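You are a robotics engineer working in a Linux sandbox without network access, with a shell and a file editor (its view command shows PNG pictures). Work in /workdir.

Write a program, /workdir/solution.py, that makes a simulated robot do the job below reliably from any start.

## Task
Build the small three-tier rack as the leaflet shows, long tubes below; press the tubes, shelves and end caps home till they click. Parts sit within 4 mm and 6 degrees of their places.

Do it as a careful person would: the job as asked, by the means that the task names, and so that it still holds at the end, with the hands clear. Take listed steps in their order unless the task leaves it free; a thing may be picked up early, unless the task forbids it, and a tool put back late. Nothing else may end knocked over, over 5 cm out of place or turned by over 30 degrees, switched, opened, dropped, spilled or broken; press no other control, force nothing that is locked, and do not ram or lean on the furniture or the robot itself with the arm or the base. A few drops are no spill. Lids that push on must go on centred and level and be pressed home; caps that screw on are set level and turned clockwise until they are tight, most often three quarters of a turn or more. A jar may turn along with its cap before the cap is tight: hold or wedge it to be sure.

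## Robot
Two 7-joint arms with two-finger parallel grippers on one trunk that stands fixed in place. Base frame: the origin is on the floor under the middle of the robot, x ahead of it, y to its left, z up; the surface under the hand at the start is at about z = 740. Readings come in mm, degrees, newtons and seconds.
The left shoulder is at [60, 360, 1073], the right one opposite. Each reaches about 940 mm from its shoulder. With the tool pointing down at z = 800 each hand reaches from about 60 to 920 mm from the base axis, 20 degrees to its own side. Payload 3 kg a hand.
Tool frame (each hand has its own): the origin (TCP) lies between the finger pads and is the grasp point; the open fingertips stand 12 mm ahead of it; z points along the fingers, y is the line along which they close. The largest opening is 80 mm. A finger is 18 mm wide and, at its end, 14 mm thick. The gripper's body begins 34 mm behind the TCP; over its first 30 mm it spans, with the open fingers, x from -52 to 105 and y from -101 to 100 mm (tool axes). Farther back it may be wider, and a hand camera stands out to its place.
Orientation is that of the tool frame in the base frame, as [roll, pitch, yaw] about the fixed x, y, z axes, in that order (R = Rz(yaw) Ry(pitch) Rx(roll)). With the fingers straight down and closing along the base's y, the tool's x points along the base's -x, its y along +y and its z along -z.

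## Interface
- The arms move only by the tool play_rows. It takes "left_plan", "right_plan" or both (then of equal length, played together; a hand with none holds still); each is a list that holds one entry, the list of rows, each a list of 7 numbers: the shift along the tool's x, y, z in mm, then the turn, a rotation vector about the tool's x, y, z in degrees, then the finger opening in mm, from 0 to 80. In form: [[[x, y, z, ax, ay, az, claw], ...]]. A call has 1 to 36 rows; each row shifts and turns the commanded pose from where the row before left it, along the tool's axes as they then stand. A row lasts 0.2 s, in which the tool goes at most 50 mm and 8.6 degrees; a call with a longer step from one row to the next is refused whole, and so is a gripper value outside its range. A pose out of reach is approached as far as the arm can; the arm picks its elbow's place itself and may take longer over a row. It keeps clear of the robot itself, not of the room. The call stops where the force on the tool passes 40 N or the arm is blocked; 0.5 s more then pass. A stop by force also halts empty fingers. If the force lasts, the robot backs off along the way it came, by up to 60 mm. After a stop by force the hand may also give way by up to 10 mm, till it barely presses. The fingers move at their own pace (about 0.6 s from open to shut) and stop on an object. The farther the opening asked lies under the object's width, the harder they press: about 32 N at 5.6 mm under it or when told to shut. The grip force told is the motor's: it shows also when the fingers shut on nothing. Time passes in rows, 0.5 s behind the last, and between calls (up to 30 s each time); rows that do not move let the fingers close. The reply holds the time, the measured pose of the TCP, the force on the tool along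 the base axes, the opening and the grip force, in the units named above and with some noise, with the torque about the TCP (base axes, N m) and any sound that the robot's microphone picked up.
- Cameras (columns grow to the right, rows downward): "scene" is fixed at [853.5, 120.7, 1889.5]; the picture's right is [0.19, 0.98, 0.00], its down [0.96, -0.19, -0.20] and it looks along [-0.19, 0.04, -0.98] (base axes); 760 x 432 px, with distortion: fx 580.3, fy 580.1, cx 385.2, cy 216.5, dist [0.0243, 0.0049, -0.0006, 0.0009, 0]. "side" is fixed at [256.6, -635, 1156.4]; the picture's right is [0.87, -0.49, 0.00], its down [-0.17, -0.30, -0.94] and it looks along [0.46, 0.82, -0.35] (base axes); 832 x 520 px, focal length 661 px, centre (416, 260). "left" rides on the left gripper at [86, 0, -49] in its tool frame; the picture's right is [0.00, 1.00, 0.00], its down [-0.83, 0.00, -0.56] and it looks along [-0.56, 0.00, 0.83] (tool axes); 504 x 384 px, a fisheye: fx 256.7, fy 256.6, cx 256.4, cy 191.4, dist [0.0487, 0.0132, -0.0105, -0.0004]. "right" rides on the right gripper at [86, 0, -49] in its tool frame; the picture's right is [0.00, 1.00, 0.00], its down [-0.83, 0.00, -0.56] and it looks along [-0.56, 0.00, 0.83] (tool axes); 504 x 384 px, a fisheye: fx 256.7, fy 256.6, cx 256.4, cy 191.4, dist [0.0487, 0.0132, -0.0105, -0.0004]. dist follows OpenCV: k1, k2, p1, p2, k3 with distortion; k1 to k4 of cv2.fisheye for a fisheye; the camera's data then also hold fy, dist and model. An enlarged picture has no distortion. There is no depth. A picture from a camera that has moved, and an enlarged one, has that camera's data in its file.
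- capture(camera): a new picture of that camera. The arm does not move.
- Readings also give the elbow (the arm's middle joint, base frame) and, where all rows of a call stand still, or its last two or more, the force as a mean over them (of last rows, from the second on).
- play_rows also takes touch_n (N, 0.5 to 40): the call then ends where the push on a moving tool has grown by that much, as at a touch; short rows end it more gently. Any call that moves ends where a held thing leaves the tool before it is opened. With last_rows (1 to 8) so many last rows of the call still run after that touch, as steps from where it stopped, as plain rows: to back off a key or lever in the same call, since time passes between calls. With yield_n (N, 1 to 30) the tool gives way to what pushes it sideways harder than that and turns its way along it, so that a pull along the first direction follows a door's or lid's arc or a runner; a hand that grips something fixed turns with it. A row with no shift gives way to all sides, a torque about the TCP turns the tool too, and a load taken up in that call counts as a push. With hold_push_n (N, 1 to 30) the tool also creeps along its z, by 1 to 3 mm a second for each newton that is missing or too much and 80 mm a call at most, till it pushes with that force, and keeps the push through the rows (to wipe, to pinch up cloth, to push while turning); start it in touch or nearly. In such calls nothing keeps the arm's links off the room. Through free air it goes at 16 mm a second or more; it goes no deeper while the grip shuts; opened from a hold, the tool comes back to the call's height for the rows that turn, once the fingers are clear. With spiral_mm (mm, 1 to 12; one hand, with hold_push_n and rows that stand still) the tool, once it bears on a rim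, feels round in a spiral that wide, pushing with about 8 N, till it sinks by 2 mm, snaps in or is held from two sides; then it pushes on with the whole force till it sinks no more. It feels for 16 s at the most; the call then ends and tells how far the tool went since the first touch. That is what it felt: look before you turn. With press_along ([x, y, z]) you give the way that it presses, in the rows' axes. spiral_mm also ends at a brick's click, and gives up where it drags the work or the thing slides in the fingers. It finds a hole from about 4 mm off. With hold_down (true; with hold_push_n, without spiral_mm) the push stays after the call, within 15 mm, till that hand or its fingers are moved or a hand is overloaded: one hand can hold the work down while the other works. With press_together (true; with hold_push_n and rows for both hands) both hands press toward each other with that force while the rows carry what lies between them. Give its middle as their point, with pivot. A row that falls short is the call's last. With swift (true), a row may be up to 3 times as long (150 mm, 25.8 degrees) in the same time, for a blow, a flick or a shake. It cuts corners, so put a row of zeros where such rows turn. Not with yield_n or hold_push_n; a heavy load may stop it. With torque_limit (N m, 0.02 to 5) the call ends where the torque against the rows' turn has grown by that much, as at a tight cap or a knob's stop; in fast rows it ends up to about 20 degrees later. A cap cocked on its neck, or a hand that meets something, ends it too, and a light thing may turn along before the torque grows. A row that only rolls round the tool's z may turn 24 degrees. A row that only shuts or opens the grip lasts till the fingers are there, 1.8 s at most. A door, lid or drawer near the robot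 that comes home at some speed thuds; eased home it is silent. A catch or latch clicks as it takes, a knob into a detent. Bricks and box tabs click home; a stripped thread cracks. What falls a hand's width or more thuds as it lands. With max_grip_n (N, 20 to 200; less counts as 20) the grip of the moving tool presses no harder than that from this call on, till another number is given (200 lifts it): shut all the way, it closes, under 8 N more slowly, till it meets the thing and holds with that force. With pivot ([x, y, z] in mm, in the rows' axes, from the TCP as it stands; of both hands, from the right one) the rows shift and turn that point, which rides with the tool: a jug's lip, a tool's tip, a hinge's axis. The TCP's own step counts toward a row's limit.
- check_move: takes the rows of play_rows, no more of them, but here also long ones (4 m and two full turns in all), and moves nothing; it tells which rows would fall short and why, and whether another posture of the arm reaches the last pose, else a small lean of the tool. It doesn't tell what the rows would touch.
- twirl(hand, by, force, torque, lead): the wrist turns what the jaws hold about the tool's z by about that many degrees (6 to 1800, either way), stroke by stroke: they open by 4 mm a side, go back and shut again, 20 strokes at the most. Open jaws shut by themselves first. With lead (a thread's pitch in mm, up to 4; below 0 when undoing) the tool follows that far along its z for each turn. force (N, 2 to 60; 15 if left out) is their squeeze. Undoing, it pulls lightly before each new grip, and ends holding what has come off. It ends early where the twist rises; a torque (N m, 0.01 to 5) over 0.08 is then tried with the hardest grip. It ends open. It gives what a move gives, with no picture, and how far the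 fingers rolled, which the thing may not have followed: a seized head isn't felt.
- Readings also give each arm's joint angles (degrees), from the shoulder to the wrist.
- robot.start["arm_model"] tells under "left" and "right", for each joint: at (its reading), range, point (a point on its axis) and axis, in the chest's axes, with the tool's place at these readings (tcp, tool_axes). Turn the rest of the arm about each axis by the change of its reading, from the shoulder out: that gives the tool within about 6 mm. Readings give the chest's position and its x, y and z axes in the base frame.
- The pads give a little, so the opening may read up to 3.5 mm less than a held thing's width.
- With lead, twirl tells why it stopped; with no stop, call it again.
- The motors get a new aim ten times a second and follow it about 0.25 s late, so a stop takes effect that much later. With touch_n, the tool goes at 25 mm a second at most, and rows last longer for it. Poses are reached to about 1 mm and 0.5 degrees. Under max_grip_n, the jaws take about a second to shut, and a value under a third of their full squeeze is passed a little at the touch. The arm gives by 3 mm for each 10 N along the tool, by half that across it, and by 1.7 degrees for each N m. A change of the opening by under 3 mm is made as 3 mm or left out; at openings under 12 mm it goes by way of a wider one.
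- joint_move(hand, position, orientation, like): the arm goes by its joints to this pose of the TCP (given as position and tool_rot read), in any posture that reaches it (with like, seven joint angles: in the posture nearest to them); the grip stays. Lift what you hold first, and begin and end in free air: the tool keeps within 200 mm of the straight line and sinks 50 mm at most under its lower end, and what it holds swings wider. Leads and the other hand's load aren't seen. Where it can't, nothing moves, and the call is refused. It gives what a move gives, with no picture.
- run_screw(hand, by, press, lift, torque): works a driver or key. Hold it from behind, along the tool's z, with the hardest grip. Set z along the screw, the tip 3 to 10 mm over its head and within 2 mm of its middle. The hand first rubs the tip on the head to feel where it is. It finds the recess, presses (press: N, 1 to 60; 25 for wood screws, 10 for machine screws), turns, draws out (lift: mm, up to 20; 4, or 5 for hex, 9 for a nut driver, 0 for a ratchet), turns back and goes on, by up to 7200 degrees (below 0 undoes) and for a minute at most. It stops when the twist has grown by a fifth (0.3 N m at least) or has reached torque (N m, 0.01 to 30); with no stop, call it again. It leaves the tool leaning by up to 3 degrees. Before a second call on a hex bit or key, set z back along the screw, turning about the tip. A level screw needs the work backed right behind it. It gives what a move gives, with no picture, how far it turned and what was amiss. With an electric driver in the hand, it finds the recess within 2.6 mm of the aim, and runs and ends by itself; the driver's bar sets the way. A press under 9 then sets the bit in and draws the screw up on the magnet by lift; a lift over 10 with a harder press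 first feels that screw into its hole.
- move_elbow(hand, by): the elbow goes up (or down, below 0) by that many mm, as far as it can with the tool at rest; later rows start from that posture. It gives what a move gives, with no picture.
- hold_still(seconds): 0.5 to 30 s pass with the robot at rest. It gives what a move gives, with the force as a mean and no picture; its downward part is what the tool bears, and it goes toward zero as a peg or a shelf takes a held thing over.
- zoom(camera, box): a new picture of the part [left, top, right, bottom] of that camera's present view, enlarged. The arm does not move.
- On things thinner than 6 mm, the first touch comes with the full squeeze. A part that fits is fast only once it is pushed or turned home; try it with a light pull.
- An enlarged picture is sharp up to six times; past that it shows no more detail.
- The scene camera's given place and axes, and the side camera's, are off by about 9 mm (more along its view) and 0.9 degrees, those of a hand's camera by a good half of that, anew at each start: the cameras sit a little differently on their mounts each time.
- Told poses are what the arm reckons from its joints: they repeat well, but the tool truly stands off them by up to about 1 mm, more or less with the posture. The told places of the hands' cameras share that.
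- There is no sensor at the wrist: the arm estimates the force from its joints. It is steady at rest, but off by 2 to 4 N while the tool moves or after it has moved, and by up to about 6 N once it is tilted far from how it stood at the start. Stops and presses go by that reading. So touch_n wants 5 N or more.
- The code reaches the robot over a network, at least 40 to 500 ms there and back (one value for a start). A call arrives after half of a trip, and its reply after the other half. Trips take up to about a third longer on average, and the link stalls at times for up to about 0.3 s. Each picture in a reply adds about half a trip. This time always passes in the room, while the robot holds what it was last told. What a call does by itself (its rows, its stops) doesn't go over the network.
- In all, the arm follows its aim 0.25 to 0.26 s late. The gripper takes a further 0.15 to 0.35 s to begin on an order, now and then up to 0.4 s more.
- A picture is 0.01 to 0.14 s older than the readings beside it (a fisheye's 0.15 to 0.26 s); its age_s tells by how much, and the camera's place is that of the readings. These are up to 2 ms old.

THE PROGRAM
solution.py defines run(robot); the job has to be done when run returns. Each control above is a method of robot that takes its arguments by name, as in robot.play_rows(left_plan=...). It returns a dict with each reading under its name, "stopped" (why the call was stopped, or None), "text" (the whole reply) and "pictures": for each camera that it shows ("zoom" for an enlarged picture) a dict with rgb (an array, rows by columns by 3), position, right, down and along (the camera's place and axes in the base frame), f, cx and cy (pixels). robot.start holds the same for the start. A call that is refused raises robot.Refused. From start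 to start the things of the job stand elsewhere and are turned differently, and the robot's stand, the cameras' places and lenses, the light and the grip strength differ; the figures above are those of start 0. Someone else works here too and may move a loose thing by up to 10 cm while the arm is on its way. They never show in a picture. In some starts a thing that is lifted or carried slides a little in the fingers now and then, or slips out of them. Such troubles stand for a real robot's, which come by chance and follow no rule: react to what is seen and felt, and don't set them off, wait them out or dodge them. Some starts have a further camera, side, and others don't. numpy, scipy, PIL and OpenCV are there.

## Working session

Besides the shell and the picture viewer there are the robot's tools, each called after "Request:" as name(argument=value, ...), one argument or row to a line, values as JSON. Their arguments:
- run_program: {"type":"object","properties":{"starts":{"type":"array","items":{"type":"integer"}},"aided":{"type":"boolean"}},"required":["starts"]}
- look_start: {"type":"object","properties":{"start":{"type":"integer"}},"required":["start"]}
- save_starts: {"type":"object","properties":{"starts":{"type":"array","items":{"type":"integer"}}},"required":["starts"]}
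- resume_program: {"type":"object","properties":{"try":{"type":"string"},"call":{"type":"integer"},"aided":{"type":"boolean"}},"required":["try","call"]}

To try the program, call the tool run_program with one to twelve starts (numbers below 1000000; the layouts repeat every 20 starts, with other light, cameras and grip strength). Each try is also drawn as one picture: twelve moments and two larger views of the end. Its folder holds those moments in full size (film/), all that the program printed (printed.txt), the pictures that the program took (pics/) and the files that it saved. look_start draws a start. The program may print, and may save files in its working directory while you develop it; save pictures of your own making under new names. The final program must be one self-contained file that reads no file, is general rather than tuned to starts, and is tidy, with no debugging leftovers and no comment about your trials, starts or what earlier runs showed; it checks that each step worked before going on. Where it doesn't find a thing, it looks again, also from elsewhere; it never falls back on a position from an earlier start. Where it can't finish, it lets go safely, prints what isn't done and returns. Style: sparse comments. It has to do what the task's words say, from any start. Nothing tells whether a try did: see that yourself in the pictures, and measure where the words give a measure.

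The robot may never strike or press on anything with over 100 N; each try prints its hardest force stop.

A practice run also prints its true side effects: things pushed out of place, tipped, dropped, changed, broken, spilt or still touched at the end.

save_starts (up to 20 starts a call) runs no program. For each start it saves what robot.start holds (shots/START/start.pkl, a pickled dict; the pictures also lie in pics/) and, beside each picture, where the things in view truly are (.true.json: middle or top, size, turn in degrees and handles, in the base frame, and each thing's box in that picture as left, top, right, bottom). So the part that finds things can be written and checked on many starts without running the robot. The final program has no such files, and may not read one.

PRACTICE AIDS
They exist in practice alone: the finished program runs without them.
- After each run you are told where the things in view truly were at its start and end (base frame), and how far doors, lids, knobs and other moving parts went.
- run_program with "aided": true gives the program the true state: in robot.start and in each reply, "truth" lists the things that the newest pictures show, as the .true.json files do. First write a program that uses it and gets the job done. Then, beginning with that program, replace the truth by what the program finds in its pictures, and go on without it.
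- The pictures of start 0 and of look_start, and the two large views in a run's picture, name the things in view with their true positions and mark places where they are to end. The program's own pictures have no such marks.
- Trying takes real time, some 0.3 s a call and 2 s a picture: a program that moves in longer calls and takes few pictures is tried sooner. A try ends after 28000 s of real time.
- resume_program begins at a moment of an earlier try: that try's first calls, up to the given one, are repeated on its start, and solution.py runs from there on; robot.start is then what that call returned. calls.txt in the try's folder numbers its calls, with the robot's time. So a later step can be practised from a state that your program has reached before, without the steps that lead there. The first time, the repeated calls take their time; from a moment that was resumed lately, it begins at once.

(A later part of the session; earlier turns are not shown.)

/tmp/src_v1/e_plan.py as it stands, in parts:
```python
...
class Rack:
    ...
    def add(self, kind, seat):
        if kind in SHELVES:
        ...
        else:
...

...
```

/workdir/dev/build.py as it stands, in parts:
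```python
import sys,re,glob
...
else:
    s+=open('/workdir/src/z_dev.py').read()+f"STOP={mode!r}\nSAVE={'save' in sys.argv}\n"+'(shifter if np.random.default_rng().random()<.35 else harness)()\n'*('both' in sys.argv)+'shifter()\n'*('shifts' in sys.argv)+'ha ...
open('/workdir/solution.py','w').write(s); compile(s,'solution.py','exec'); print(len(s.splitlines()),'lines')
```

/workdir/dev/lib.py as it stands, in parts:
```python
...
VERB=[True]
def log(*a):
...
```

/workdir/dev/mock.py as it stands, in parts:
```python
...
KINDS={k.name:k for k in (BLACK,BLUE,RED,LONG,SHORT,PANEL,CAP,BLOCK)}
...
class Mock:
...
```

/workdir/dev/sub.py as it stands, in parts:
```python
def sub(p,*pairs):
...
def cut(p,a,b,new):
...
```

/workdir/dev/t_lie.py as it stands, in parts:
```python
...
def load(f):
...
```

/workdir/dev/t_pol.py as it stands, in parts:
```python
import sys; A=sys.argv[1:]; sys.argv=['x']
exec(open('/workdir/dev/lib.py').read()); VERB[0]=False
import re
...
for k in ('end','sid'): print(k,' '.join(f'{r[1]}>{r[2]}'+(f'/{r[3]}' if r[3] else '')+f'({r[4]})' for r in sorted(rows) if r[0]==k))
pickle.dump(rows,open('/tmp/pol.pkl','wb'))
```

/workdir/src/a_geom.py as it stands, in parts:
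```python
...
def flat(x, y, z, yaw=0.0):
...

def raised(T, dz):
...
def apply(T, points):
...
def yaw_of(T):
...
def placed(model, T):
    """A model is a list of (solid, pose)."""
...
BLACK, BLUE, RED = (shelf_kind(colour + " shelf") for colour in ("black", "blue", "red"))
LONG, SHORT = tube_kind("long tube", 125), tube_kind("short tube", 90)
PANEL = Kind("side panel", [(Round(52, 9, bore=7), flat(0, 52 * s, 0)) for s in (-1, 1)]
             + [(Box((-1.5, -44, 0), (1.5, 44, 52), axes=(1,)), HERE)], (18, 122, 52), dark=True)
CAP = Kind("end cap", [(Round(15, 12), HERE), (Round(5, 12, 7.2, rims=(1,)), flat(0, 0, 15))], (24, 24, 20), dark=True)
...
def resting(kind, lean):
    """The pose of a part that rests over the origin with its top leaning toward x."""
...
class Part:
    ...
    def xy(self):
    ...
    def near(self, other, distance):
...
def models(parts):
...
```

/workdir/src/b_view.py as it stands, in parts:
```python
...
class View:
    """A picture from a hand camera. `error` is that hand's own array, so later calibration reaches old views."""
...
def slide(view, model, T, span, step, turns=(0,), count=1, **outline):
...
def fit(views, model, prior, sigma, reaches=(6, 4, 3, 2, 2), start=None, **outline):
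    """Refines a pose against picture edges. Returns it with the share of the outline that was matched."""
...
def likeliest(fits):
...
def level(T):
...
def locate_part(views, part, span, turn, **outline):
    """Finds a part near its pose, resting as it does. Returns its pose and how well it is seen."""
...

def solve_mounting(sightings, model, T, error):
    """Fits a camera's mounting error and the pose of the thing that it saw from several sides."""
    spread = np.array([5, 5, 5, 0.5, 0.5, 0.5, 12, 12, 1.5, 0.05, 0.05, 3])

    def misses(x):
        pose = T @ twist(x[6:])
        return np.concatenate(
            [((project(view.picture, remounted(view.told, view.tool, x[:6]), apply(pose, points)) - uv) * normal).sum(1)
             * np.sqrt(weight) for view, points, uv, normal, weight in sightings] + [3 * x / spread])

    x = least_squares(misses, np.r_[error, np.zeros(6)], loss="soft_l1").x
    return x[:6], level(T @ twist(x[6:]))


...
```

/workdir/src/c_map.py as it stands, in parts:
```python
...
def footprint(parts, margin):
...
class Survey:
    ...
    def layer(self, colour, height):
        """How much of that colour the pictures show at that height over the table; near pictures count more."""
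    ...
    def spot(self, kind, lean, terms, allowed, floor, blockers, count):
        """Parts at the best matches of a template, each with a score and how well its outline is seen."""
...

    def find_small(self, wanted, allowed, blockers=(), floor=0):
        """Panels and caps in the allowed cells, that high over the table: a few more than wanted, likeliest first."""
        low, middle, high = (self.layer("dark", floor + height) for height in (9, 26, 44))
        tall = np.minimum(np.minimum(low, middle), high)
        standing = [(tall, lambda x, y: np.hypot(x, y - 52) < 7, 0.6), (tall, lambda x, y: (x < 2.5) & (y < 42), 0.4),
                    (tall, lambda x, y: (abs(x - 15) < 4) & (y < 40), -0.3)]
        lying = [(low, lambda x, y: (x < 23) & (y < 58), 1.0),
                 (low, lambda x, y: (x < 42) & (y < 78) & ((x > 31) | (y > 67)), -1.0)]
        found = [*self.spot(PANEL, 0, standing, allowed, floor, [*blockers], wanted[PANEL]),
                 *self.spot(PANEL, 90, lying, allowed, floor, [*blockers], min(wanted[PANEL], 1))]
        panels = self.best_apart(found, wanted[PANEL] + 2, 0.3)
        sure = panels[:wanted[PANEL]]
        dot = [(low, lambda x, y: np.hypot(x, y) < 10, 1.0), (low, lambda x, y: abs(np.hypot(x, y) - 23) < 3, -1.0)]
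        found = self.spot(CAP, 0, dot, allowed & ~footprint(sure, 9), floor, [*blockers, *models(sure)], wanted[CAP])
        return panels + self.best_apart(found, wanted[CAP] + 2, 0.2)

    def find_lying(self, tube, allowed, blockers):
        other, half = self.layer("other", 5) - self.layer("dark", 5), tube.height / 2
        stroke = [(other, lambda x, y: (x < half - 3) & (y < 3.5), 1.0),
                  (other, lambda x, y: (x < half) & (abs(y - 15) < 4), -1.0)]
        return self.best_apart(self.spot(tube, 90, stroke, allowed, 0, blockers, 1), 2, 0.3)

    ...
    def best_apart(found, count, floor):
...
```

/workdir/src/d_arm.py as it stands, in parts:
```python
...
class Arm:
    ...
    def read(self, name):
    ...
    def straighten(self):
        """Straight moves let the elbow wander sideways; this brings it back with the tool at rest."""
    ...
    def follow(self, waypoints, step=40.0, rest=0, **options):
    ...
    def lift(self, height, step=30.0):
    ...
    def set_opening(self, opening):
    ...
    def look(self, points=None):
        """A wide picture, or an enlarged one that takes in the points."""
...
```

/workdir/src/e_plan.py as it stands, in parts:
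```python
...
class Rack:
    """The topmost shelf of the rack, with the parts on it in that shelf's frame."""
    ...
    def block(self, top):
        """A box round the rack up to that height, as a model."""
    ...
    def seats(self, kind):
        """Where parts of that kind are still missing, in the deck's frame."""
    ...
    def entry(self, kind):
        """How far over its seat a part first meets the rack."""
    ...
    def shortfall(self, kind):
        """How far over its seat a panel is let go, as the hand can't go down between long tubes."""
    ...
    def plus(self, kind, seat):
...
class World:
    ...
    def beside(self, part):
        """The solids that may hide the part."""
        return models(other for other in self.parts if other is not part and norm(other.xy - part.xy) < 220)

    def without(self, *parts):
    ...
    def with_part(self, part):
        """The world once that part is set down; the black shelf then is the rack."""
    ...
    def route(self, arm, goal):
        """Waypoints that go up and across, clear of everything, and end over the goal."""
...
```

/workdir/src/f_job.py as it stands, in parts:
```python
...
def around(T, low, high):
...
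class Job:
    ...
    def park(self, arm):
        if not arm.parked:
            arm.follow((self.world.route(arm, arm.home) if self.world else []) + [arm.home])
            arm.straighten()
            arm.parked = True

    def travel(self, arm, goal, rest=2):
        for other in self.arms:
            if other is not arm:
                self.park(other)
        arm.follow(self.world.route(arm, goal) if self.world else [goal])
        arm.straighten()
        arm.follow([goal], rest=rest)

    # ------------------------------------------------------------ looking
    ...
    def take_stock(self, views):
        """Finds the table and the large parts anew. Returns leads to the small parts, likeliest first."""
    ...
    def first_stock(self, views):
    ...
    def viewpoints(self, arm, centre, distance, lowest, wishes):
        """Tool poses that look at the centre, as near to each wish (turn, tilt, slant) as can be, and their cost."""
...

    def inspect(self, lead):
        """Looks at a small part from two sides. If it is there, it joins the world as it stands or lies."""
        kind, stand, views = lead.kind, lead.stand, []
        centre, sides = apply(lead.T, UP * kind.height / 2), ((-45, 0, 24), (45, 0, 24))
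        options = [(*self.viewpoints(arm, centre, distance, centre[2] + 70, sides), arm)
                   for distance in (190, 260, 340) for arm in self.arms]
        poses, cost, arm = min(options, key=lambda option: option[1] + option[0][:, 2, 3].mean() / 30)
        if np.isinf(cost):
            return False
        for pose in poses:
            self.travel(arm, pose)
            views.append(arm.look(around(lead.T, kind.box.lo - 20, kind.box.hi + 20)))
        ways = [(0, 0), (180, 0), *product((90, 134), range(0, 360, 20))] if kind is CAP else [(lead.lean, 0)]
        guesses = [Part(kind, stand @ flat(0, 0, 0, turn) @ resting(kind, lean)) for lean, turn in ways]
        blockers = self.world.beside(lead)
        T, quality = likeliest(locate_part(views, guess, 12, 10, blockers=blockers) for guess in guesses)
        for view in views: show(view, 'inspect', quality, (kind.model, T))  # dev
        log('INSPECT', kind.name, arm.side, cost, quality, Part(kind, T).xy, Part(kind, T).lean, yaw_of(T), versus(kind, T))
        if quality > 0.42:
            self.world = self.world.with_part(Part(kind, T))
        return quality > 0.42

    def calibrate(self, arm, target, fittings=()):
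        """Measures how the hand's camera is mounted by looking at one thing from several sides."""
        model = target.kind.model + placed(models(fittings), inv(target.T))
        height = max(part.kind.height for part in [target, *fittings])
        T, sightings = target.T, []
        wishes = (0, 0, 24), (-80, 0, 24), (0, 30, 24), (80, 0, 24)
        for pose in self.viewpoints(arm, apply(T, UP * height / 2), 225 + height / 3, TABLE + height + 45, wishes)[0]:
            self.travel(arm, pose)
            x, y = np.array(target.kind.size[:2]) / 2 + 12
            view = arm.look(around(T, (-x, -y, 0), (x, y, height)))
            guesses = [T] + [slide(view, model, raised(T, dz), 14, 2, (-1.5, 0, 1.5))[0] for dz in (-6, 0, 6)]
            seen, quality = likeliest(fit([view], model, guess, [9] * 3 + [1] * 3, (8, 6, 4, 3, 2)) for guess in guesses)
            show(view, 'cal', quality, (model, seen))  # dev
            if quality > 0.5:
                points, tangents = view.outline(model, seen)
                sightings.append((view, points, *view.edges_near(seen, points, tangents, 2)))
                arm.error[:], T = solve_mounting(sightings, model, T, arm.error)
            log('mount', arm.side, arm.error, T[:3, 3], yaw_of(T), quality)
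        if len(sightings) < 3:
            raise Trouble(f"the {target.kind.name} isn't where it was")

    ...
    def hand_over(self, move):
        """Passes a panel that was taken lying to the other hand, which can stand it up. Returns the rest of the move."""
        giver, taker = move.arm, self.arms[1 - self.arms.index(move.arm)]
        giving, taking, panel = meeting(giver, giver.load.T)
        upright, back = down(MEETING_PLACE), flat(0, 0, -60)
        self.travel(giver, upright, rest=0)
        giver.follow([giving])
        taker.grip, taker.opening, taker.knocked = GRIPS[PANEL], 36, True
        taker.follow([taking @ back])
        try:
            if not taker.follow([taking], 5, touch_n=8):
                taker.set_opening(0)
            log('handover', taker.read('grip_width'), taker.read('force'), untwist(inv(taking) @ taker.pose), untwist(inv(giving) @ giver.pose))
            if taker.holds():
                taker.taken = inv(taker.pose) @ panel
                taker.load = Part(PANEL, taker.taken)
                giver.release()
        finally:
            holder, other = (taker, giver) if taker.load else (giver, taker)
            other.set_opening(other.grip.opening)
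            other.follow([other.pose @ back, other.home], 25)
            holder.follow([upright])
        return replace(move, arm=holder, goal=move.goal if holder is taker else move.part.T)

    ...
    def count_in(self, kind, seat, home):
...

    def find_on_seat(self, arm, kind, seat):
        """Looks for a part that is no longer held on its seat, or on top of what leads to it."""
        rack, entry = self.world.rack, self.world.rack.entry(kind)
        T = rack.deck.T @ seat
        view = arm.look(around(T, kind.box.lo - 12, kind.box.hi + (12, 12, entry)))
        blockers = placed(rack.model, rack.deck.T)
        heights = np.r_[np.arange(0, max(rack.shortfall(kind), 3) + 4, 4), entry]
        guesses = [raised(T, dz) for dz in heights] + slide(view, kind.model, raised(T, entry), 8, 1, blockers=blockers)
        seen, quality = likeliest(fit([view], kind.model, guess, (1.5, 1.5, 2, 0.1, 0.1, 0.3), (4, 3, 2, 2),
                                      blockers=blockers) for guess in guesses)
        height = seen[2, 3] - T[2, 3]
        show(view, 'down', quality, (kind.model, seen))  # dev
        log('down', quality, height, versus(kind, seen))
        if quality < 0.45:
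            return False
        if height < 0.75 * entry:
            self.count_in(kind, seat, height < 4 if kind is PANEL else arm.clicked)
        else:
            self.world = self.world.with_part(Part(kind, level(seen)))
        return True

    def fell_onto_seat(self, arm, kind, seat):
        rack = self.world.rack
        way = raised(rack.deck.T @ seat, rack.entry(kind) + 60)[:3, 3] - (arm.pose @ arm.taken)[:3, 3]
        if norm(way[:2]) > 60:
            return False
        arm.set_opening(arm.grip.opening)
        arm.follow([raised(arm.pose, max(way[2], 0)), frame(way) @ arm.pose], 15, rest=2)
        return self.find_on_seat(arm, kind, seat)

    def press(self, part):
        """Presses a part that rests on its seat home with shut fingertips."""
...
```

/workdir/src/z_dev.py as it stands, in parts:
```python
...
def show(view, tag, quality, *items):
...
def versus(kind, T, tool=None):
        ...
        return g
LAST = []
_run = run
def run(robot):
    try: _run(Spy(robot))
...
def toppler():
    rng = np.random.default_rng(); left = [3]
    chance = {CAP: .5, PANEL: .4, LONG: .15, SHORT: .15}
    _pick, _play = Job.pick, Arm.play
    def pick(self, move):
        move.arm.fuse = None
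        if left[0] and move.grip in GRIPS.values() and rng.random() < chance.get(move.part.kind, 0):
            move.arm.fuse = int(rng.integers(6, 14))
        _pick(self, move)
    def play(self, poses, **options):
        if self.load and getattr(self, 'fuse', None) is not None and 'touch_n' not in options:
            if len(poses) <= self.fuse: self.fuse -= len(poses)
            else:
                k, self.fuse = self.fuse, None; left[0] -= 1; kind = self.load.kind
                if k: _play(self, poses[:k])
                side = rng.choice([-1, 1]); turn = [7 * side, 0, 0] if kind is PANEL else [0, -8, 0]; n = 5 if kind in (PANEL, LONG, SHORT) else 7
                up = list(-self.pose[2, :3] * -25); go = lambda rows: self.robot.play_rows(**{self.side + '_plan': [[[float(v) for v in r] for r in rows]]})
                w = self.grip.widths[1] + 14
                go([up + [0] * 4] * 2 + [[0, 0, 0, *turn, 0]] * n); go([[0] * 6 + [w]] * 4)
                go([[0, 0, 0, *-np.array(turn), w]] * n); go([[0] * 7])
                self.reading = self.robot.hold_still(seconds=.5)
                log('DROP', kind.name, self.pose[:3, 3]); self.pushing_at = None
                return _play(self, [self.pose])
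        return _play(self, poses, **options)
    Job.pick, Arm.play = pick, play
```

View /workdir/v/t.png

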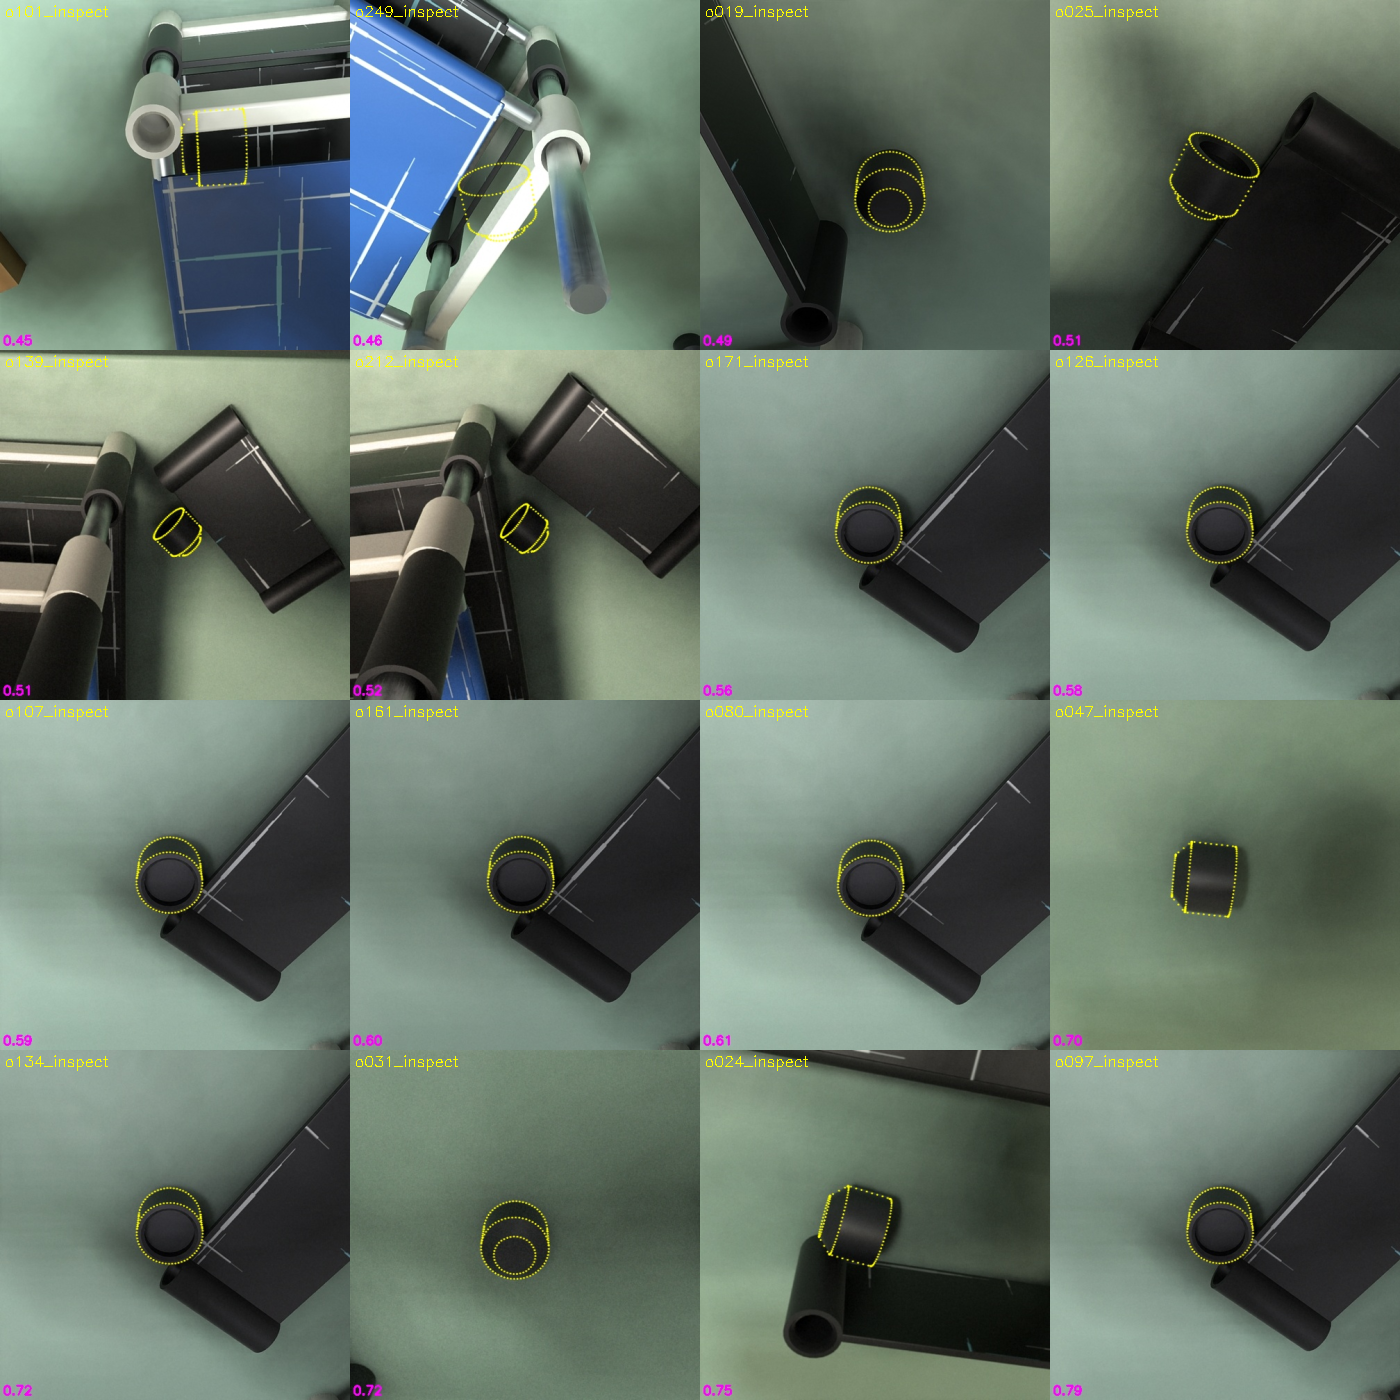

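```bash
cd /workdir && cat > dev/t_pol2.py <<'E'
import sys; sys.argv=['x']
exec(open('/workdir/dev/lib.py').read()); VERB[0]=False
import subprocess
def ld(f):
    p,tool,err,half,Ts=pickle.load(open(f,'rb')); return View(p,tool,2*abs(half+15),err),Ts[0]
rows=[r for r in pickle.load(open('/tmp/pol.pkl','rb')) if r[2]>=.28 and r[2]<.62]; out=[]
for r in rows:
    f=glob.glob(f'/workdir/runs/03*{r[5]}/{r[6]}_inspect.pkl')[-1]; n=int(r[6][1:]); kind=CAP if r[0]=='end' else PANEL
    (v1,T),(v2,_)=ld(f.replace(r[6],f'o{n-1:03d}')),ld(f)
    each=[fit([v],kind.model,T,(.7,.7,.7,.02,.02,.5),(4,3,2),silhouette=True)[1] for v in (v1,v2)]
    out.append((np.mean(each),r,each,f))
out.sort(key=lambda o:o[0]); ims=[]
for m,r,each,f in out[-36:]:
    im=cv2.resize(cv2.imread(f[:-3]+'jpg'),(230,230)); cv2.putText(im,f'{r[2]} {each[0]:.2f} {each[1]:.2f}',(3,16),0,.55,(0,0,255),2); ims.append(im)
cv2.imwrite('/workdir/v/t.png',np.vstack([np.hstack(ims[i:i+6]) for i in range(0,36,6)])); print(len(out))
E
OMP_NUM_THREADS=1 python3 dev/t_pol2.py
```

```text
45
```

View /workdir/v/t.png

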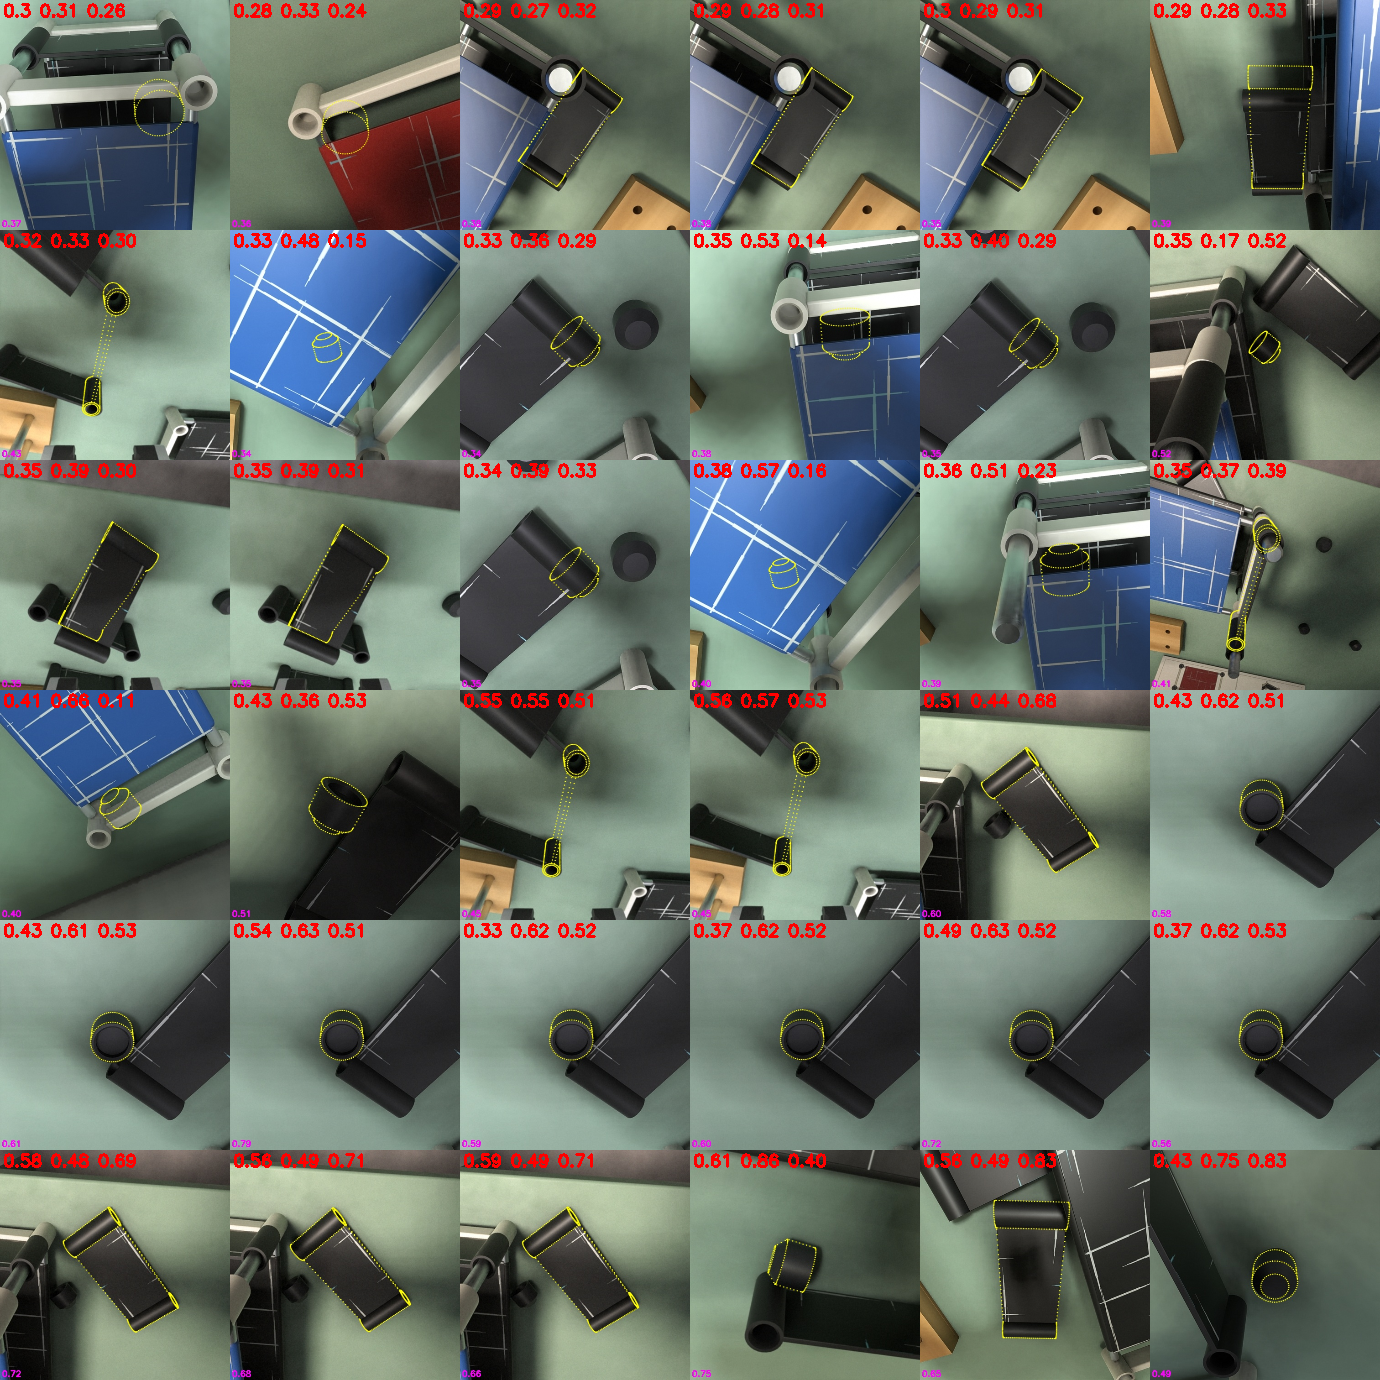

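```bash
cd /workdir && cat > dev/t_down.py <<'E'
import sys; sys.argv=['x']
exec(open('/workdir/dev/lib.py').read()); VERB[0]=False
import re
from multiprocessing import Pool
def ld(f):
    p,tool,err,half,Ts=pickle.load(open(f,'rb')); return View(p,tool,2*abs(half+15),err),Ts[0]
def one(a):
    f,fr,q0,line=a; view,seen=ld(f); _,D=ld(fr); lower=D[2,3]<760
    rack=Rack(Part(BLACK if lower else BLUE,level(D)))
    for s in rack.seats(LONG): rack=rack.plus(LONG if lower else SHORT,s)
    seat=min(rack.seats(PANEL),key=lambda s:norm((rack.deck.T@s)[:2,3]-seen[:2,3])); T=rack.deck.T@seat; kind=PANEL; entry=rack.entry(kind)
    blockers=placed(rack.model,rack.deck.T); heights=np.r_[np.arange(0,max(rack.shortfall(kind),3)+4,4),entry]
    guesses=[raised(T,dz) for dz in heights]+slide(view,kind.model,raised(T,entry),8,1,blockers=blockers,silhouette=True)
    s,q=likeliest(fit([view],kind.model,g,(1.5,1.5,2,.1,.1,.3),(4,3,2,2),blockers=blockers,silhouette=True) for g in guesses)
    return q0,round(q,2),round(s[2,3]-T[2,3],1),round(seen[2,3]-T[2,3],1),f[-20:-9]
jobs=[]
for d in sorted(glob.glob('/workdir/runs/03[0-3]_*')):
    L=open(d+'/log.txt').read().splitlines(); last=None
    for i,l in enumerate(L):
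        if l.endswith('_rack'): last=d+'/'+l.split()[-1]+'.pkl'
        if l.endswith('_down') and os.path.exists(d+'/'+l.split()[-1]+'.pkl'): jobs.append((d+'/'+l.split()[-1]+'.pkl',last,float(L[i+1].split()[2]),L[i+1]))
R=sorted(Pool(2).map(one,jobs)); print(len(R)); print(' '.join(f'{a}>{b}[{c}|{d}]' for a,b,c,d,_ in R)); print([r[4] for r in R[:5]])
E
OMP_NUM_THREADS=1 python3 dev/t_down.py
```

```text
67
0.25>0.15[8.2|3.2] 0.36>0.29[19.7|23.5] 0.44>0.38[-0.6|-2.1] 0.57>0.63[1.0|-0.6] 0.61>0.69[-0.8|-0.3] 0.65>0.52[-0.0|2.5] 0.65>0.63[2.3|-1.8] 0.66>0.63[0.4|2.7] 0.69>0.66[-0.7|0.1] 0.7>0.86[-0.8|-2.0] 0.71>0.52[-0.2|-0.4] 0.71>0.74[1.9|0.8] 0.71>0.76[-0.6|-0.0] 0.71>0.79[-1.2|-2.5] 0.71>0.79[-1.2|-0.1] 0.72>0.66[0.2|0.6] 0.72>0.83[-1.3|-0.8] 0.73>0.75[-1.0|0.3] 0.73>0.78[-0.6|-0.3] 0.74>0.58[2.0|0.7] 0.74>0.63[0.3|0.3] 0.74>0.81[-0.8|-0.8] 0.75>0.64[0.0|0.8] 0.75>0.68[-0.0|0.5] 0.75>0.69[-0.8|-0.1] 0.75>0.71[-0.5|-0.6] 0.75>0.73[-0.3|0.1] 0.75>0.75[-0.4|0.4] 0.75>0.77[-0.2|0.1] 0.75>0.83[1.6|0.0] 0.76>0.53[-0.4|1.1] 0.76>0.69[-0.5|-0.1] 0.77>0.77[-0.7|-0.6] 0.77>0.78[-0.5|0.2] 0.77>0.81[-0.3|-0.1] 0.78>0.79[-0.1|1.1] 0.78>0.85[-1.0|-0.2] 0.79>0.63[0.4|1.1] 0.79>0.66[-0.3|0.4] 0.79>0.77[-0.6|-0.1] 0.79>0.77[2.2|1.8] 0.8>0.61[-1.0|0.7] 0.8>0.64[-0.2|-0.4] 0.8>0.81[-1.2|-0.4] 0.8>0.86[-0.2|0.4] 0.8>0.91[-0.5|0.0] 0.81>0.76[-0.4|-0.3] 0.81>0.79[1.4|0.8] 0.81>0.88[-1.0|-0.1] 0.82>0.7[1.4|1.0] 0.82>0.83[-0.7|-0.1] 0.82>0.93[-1.2|-0.4] 0.83>0.73[-0.8|-0.2] 0.83>0.74[-0.9|-0.5] 0.83>0.86[-0.8|0.1] 0.83>0.92[-0.6|0.1] 0.85>0.82[0.2|0.9] 0.85>0.84[1.1|0.4] 0.87>0.66[-0.8|0.3] 0.87>0.73[0.2|-0.2] 0.87>0.78[-0.0|0.3] 0.87>0.8[1.6|1.2] 0.88>0.71[-0.2|0.0] 0.88>0.8[-0.4|-0.1] 0.88>0.81[-0.9|-0.3] 0.89>0.77[0.2|0.4] 0.89>0.9[-0.6|-0.5]
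['tart89/o053', 'tart89/o036', 'art102/o055', 'tart71/o064', 'tart90/o049']
```

```bash
cd /workdir && cat > /tmp/p.py <<'E'
exec(open('/workdir/dev/sub.py').read())
sub('src/b_view.py',
('''def solve_mounting(''','''def agreement(views, part, blockers):
    """How well the pictures show a part, each taken on its own."""
    return np.mean([fit([view], part.kind.model, part.T, (0.7, 0.7, 0.7, 0.02, 0.02, 0.5), (4, 3, 2),
                        blockers=blockers, silhouette=part.kind.dark)[1] for view in views])


def solve_mounting('''))
cut('src/f_job.py','    def inspect(self, lead):','    def calibrate(self','''    def close_views(self, T, low, high, tilt=0):
        """Enlarged pictures of a box from two sides, by the hand that gets there best."""
        centre, sides, views = apply(T, np.add(low, high) / 2), ((-45, tilt, 24), (45, tilt, 24)), []
        options = [(*self.viewpoints(arm, centre, distance, centre[2] + 70, sides), arm)
                   for distance in (190, 260, 340) for arm in self.arms]
        poses, cost, arm = min(options, key=lambda option: option[1] + option[0][:, 2, 3].mean() / 30)
        log('close', arm.side, cost)
        for pose in poses if np.isfinite(cost) else ():
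            self.travel(arm, pose)
            views.append(arm.look(around(T, low, high)))
        return views

    def inspect(self, lead):
        """Looks at a small part closely. If it is there, it joins the world as it stands or lies."""
        kind, blockers = lead.kind, self.world.beside(lead)
        views = self.close_views(lead.T, kind.box.lo - 20, kind.box.hi + 20)
        if not views:
            return False
        ways = [(0, 0), (180, 0), *product((90, 134), range(0, 360, 20))] if kind is CAP else [(lead.lean, 0)]
        guesses = [Part(kind, lead.stand @ flat(0, 0, 0, turn) @ resting(kind, lean)) for lean, turn in ways]
        fits = sorted((locate_part(views, guess, 12, 10, blockers=blockers) for guess in guesses), key=lambda f: -f[1])
        part, quality = likeliest((Part(kind, T), agreement(views, Part(kind, T), blockers)) for T, _ in fits[:6])
        for view in views: show(view, 'inspect', quality, (kind.model, part.T))  # dev
        log('INSPECT', kind.name, quality, part.xy, part.lean, yaw_of(part.T), versus(kind, part.T))
        if quality > 0.43:
            self.world = self.world.with_part(part)
        return quality > 0.43

''')
cut('src/f_job.py','    def find_on_seat(self','    def fell_onto_seat','''    def find_on_seat(self, arm, kind, seat):
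        """Looks for a part that is no longer held on its seat, or on top of what leads to it."""
        rack, entry = self.world.rack, self.world.rack.entry(kind)
        T, low, high = rack.deck.T @ seat, kind.box.lo - 12, kind.box.hi + (12, 12, entry)
        outline = dict(blockers=placed(rack.model, rack.deck.T), silhouette=kind.dark)

        def best_fit(views):
            guesses = [raised(T, dz) for dz in (*range(0, int(rack.shortfall(kind)) + 8, 4), entry)]
            guesses += slide(views[0], kind.model, raised(T, entry), 8, 1, **outline)
            return likeliest(fit(views, kind.model, guess, (1.5, 1.5, 2, 0.1, 0.1, 0.3), (4, 3, 2, 2), **outline)
                             for guess in guesses)

        views = [arm.look(around(T, low, high))]
        seen, quality = best_fit(views)
        if quality < 0.55 or FORCE_SECOND:
            log('down1', quality, seen[2, 3] - T[2, 3])
            views = self.close_views(T, low, high, tilt=20) or views
            seen = best_fit(views)[0]
            quality = agreement(views, Part(kind, seen), outline["blockers"])
        height = seen[2, 3] - T[2, 3]
        for view in views: show(view, 'down', quality, (kind.model, seen))  # dev
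        log('down', quality, height, versus(kind, seen))
        if quality < 0.4:
            return False
        if height < 0.75 * entry:
            self.count_in(kind, seat, height < 4 if kind is PANEL else arm.clicked)
        else:
            self.world = self.world.with_part(Part(kind, level(seen)))
        return True

''')
sub('src/z_dev.py',('LAST = []\n','LAST = []\nFORCE_SECOND = True\n'))
sub('src/e_plan.py',('''        return models(other for other in self.parts if other is not part and norm(other.xy - part.xy) < 220)
''','''        solids = models(other for other in self.parts if other is not part and norm(other.xy - part.xy) < 220)
        return solids + (self.rack.block(self.rack.deck.T[2, 3]) + self.rack.deck.model if self.rack else [])
'''))
cut('src/c_map.py','    def find_small(self','    def find_lying','''    def find_small(self, wanted, allowed, blockers=(), floor=0):
        """Panels and caps in the allowed cells, that high over the table: a few more than wanted, likeliest first."""
        low, middle, high = (self.layer("dark", floor + height) for height in (9, 26, 44))
        tall = np.minimum(np.minimum(low, middle), high)
        standing = [(tall, lambda x, y: np.hypot(x, y - 52) < 7, 0.6), (tall, lambda x, y: (x < 2.5) & (y < 42), 0.4),
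                    (tall, lambda x, y: (abs(x - 15) < 4) & (y < 40), -0.3)]
        found = list(self.spot(PANEL, 0, standing, allowed, floor, [*blockers], wanted[PANEL]))
        free = allowed & ~footprint(self.best_apart(found, wanted[PANEL], 0.42), 15)
        grey = free * (self.layer("other", floor + 9) - sum(self.layer(name, floor + 9) for name in ("red", "blue", "wood")))
        lying = [(grey, lambda x, y: (x < 23) & (y < 58), 1.0),
                 (grey, lambda x, y: (x < 42) & (y < 78) & ((x > 31) | (y > 67)), -1.0)]
        found += self.spot(PANEL, 90, lying, free, floor, [*blockers], wanted[PANEL])
        panels = self.best_apart(found, wanted[PANEL] + 2, 0.25)
        sure = panels[:wanted[PANEL]]
        dot = [(low, lambda x, y: np.hypot(x, y) < 10, 1.0), (low, lambda x, y: abs(np.hypot(x, y) - 23) < 3, -1.0)]
        found = self.spot(CAP, 0, dot, allowed & ~footprint(sure, 9), floor, [*blockers, *models(sure)], wanted[CAP])
        return panels + self.best_apart(found, wanted[CAP] + 2, 0.2)

''')
E
python3 /tmp/p.py; cat > dev/t_small.py <<'E'
import sys; A=sys.argv[1:]; sys.argv=['x']; __name__='m'
exec(open('/workdir/dev/mock.py').read())
def load(f):
    vs,errs,T=pickle.load(open('/workdir/runs/'+f,'rb')); return [View(p,tool,80,errs[k]) for p,tool,k in vs]
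def go(f):
    L=[]; globals()['log']=lambda *a: L.append(a); job=Job(Mock()); leads=job.take_stock(load(f)[:8]); out=f+' '+str([p.kind.name[:4] for p in job.world.parts])
    for p in leads:
        if p.kind in (PANEL,CAP):
            a=min((a for a in L if a[0]=='small' and a[1]==p.kind.name and a[2]==p.lean),key=lambda a:norm(a[4]-p.xy)); out+=f'\n   {p.kind.name} {p.lean} {p.xy.round()} {a[6]:.2f} {a[7]:.2f}'
    return out
for f in A: print(go(f))
E
OMP_NUM_THREADS=1 python3 dev/t_small.py 033_start102/survey037.pkl 033_start101/survey019.pkl 033_start101/survey011.pkl
```

```text
033_start102/survey037.pkl ['red ', 'blue', 'tube', 'blac']
   side panel 90 [ 406. -181.] 0.93 0.90
   side panel 0 [634. 311.] 0.87 0.90
   side panel 0 [ 481. -139.] 0.45 0.90
   side panel 0 [640. 356.] 0.43 0.90
   side panel 0 [589. 344.] 0.41 0.90
   end cap 0 [559. 560.] 0.97 0.90
   end cap 0 [511. 275.] 0.89 0.90
   end cap 0 [526. 362.] 0.83 0.90
   end cap 0 [469. 329.] 0.81 0.90
   end cap 0 [ 460. -193.] 0.55 0.90
   end cap 0 [1036.  677.] 0.51 0.90
033_start101/survey019.pkl ['red ', 'blue', 'tube', 'blac']
   side panel 0 [ 667. -295.] 0.99 0.90
   side panel 90 [ 580. -241.] 0.99 0.90
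   side panel 0 [676. -58.] 0.56 0.90
   side panel 0 [ 676. -199.] 0.55 0.90
   side panel 90 [ 613. -145.] 0.54 0.90
   side panel 0 [727.  26.] 0.54 0.90
   end cap 0 [706. 152.] 0.94 0.90
   end cap 0 [628. 119.] 0.82 0.90
   end cap 0 [574.   2.] 0.76 0.90
   end cap 0 [610. -76.] 0.73 0.90
   end cap 0 [715. -13.] 0.60 0.90
   end cap 0 [ 604. -163.] 0.54 0.90
033_start101/survey011.pkl ['red ', 'blue', 'tube', 'blac']
   side panel 0 [ 667. -295.] 0.99 0.90
   side panel 0 [ 658. -175.] 0.88 0.90
   side panel 0 [ 547. -214.] 0.79 0.90
   side panel 90 [679. -61.] 0.74 0.90
   side panel 0 [730.  26.] 0.54 0.90
   end cap 0 [706. 152.] 0.93 0.90
   end cap 0 [628. 119.] 0.82 0.90
   end cap 0 [574.   2.] 0.77 0.90
   end cap 0 [610. -76.] 0.75 0.90
```

```bash
cd /workdir && sed -i "s#^exec(open('/workdir/dev/mock.py').read())#exec(open('/workdir/dev/mock.py').read().split('class Dummy')[0])#" dev/t_small.py && OMP_NUM_THREADS=1 python3 dev/t_small.py 033_start102/survey037.pkl 033_start101/survey019.pkl 033_start101/survey011.pkl
```

```text
033_start102/survey037.pkl ['red ', 'blue', 'tube', 'blac']
   side panel 90 [ 471. -143.] 0.94 0.88
   side panel 90 [ 408. -183.] 0.93 0.88
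   side panel 0 [633. 308.] 0.87 0.44
   side panel 0 [640. 351.] 0.43 0.37
   end cap 0 [559. 560.] 0.97 0.82
   end cap 0 [513. 274.] 0.89 0.69
   end cap 0 [469. 329.] 0.81 0.71
   end cap 0 [525. 363.] 0.83 0.64
   end cap 0 [477. 167.] 0.45 0.46
   end cap 0 [555. 152.] 0.30 0.30
033_start101/survey019.pkl ['red ', 'blue', 'tube', 'blac']
   side panel 0 [ 668. -294.] 0.99 0.86
   side panel 90 [ 584. -241.] 0.99 0.82
   side panel 90 [ 655. -146.] 0.93 0.82
   side panel 90 [680. -53.] 0.89 0.83
   end cap 0 [709. 153.] 0.94 0.99
   end cap 0 [576.  -0.] 0.76 0.99
   end cap 0 [611. -76.] 0.73 1.00
   end cap 0 [630. 120.] 0.82 0.90
033_start101/survey011.pkl ['red ', 'blue', 'tube', 'blac']
   side panel 0 [ 668. -294.] 0.99 0.85
   side panel 90 [681. -54.] 0.99 0.85
   side panel 0 [ 659. -175.] 0.88 0.85
   side panel 0 [ 546. -214.] 0.79 0.90
   side panel 0 [ 576. -225.] 0.57 0.45
   side panel 0 [ 630. -136.] 0.54 0.32
   end cap 0 [709. 153.] 0.93 0.95
   end cap 0 [576.  -0.] 0.77 0.98
   end cap 0 [611. -76.] 0.75 1.00
   end cap 0 [631. 120.] 0.82 0.90
```

```bash
cd /workdir && cat > /tmp/p.py <<'E'
exec(open('/workdir/dev/sub.py').read())
sub('src/f_job.py',
('''        arm.follow(self.world.route(arm, goal) if self.world else [goal])
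        arm.straighten()
        arm.follow([goal], rest=rest)
''','''        step = 21 if arm.load else 40
        arm.follow(self.world.route(arm, goal) if self.world else [goal], step)
        arm.straighten()
        arm.follow([goal], step, rest=rest)
'''),
('''        giver.follow([giving])
''','''        giver.follow([giving], 20)
'''),
('''            if not arm.parked:
                arm.lift(40, 12)
''','''            if not arm.parked:
                arm.set_opening(max(arm.opening, 13))
                arm.lift(40, 12)
'''))
sub('src/z_dev.py',("go([up + [0] * 4] * 2 + [[0, 0, 0, *turn, 0]] * n)","go([[0, 0, 0, *turn, 0]] * n)"),
("n = 5 if kind in (PANEL, LONG, SHORT) else 7","n = 4 if kind in (PANEL, LONG, SHORT) else 6"),
("left = [3]\n    chance = {CAP: .5, PANEL: .4, LONG: .15, SHORT: .15}","left = [2]\n    chance = {CAP: .2, PANEL: .4, LONG: .04, SHORT: .04}"),
("move.arm.fuse = int(rng.integers(6, 14))","move.arm.fuse = int(rng.integers(7, 16))"))
E
python3 /tmp/p.py; cat > dev/t_first.py <<'E'
import sys; A=sys.argv[1:]; sys.argv=['x']; __name__='m'
exec(open('/workdir/dev/mock.py').read().split('class Dummy')[0]); VERB[0]=False
for d in sorted(sum((glob.glob('/workdir/runs/'+a) for a in A),[])):
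    fs=sorted(glob.glob(d+'/survey*.pkl'))
    if len(fs)<2 or not os.path.exists(d+'/world.pkl'): continue
    vs,errs,T=pickle.load(open(fs[1],'rb')); job=Job(Mock()); job.first_stock([View(p,tool,80,errs[k]) for p,tool,k in vs])
    old=[Part(KINDS[n],P) for n,P in pickle.load(open(d+'/world.pkl','rb'))[1]]
    bad=[(p.kind.name,p.xy.round()) for p in job.world.parts if not any(p.near(q,3) for q in old)]
    print(d[-11:],len(job.world.parts),len(old),bad,flush=True)
E
(OMP_NUM_THREADS=1 python3 dev/t_first.py '02[5-9]_*' '03[0-3]_*' > /tmp/first.txt 2>&1 &) ; python3 dev/build.py dev save topple
```

```text
2053 lines
```

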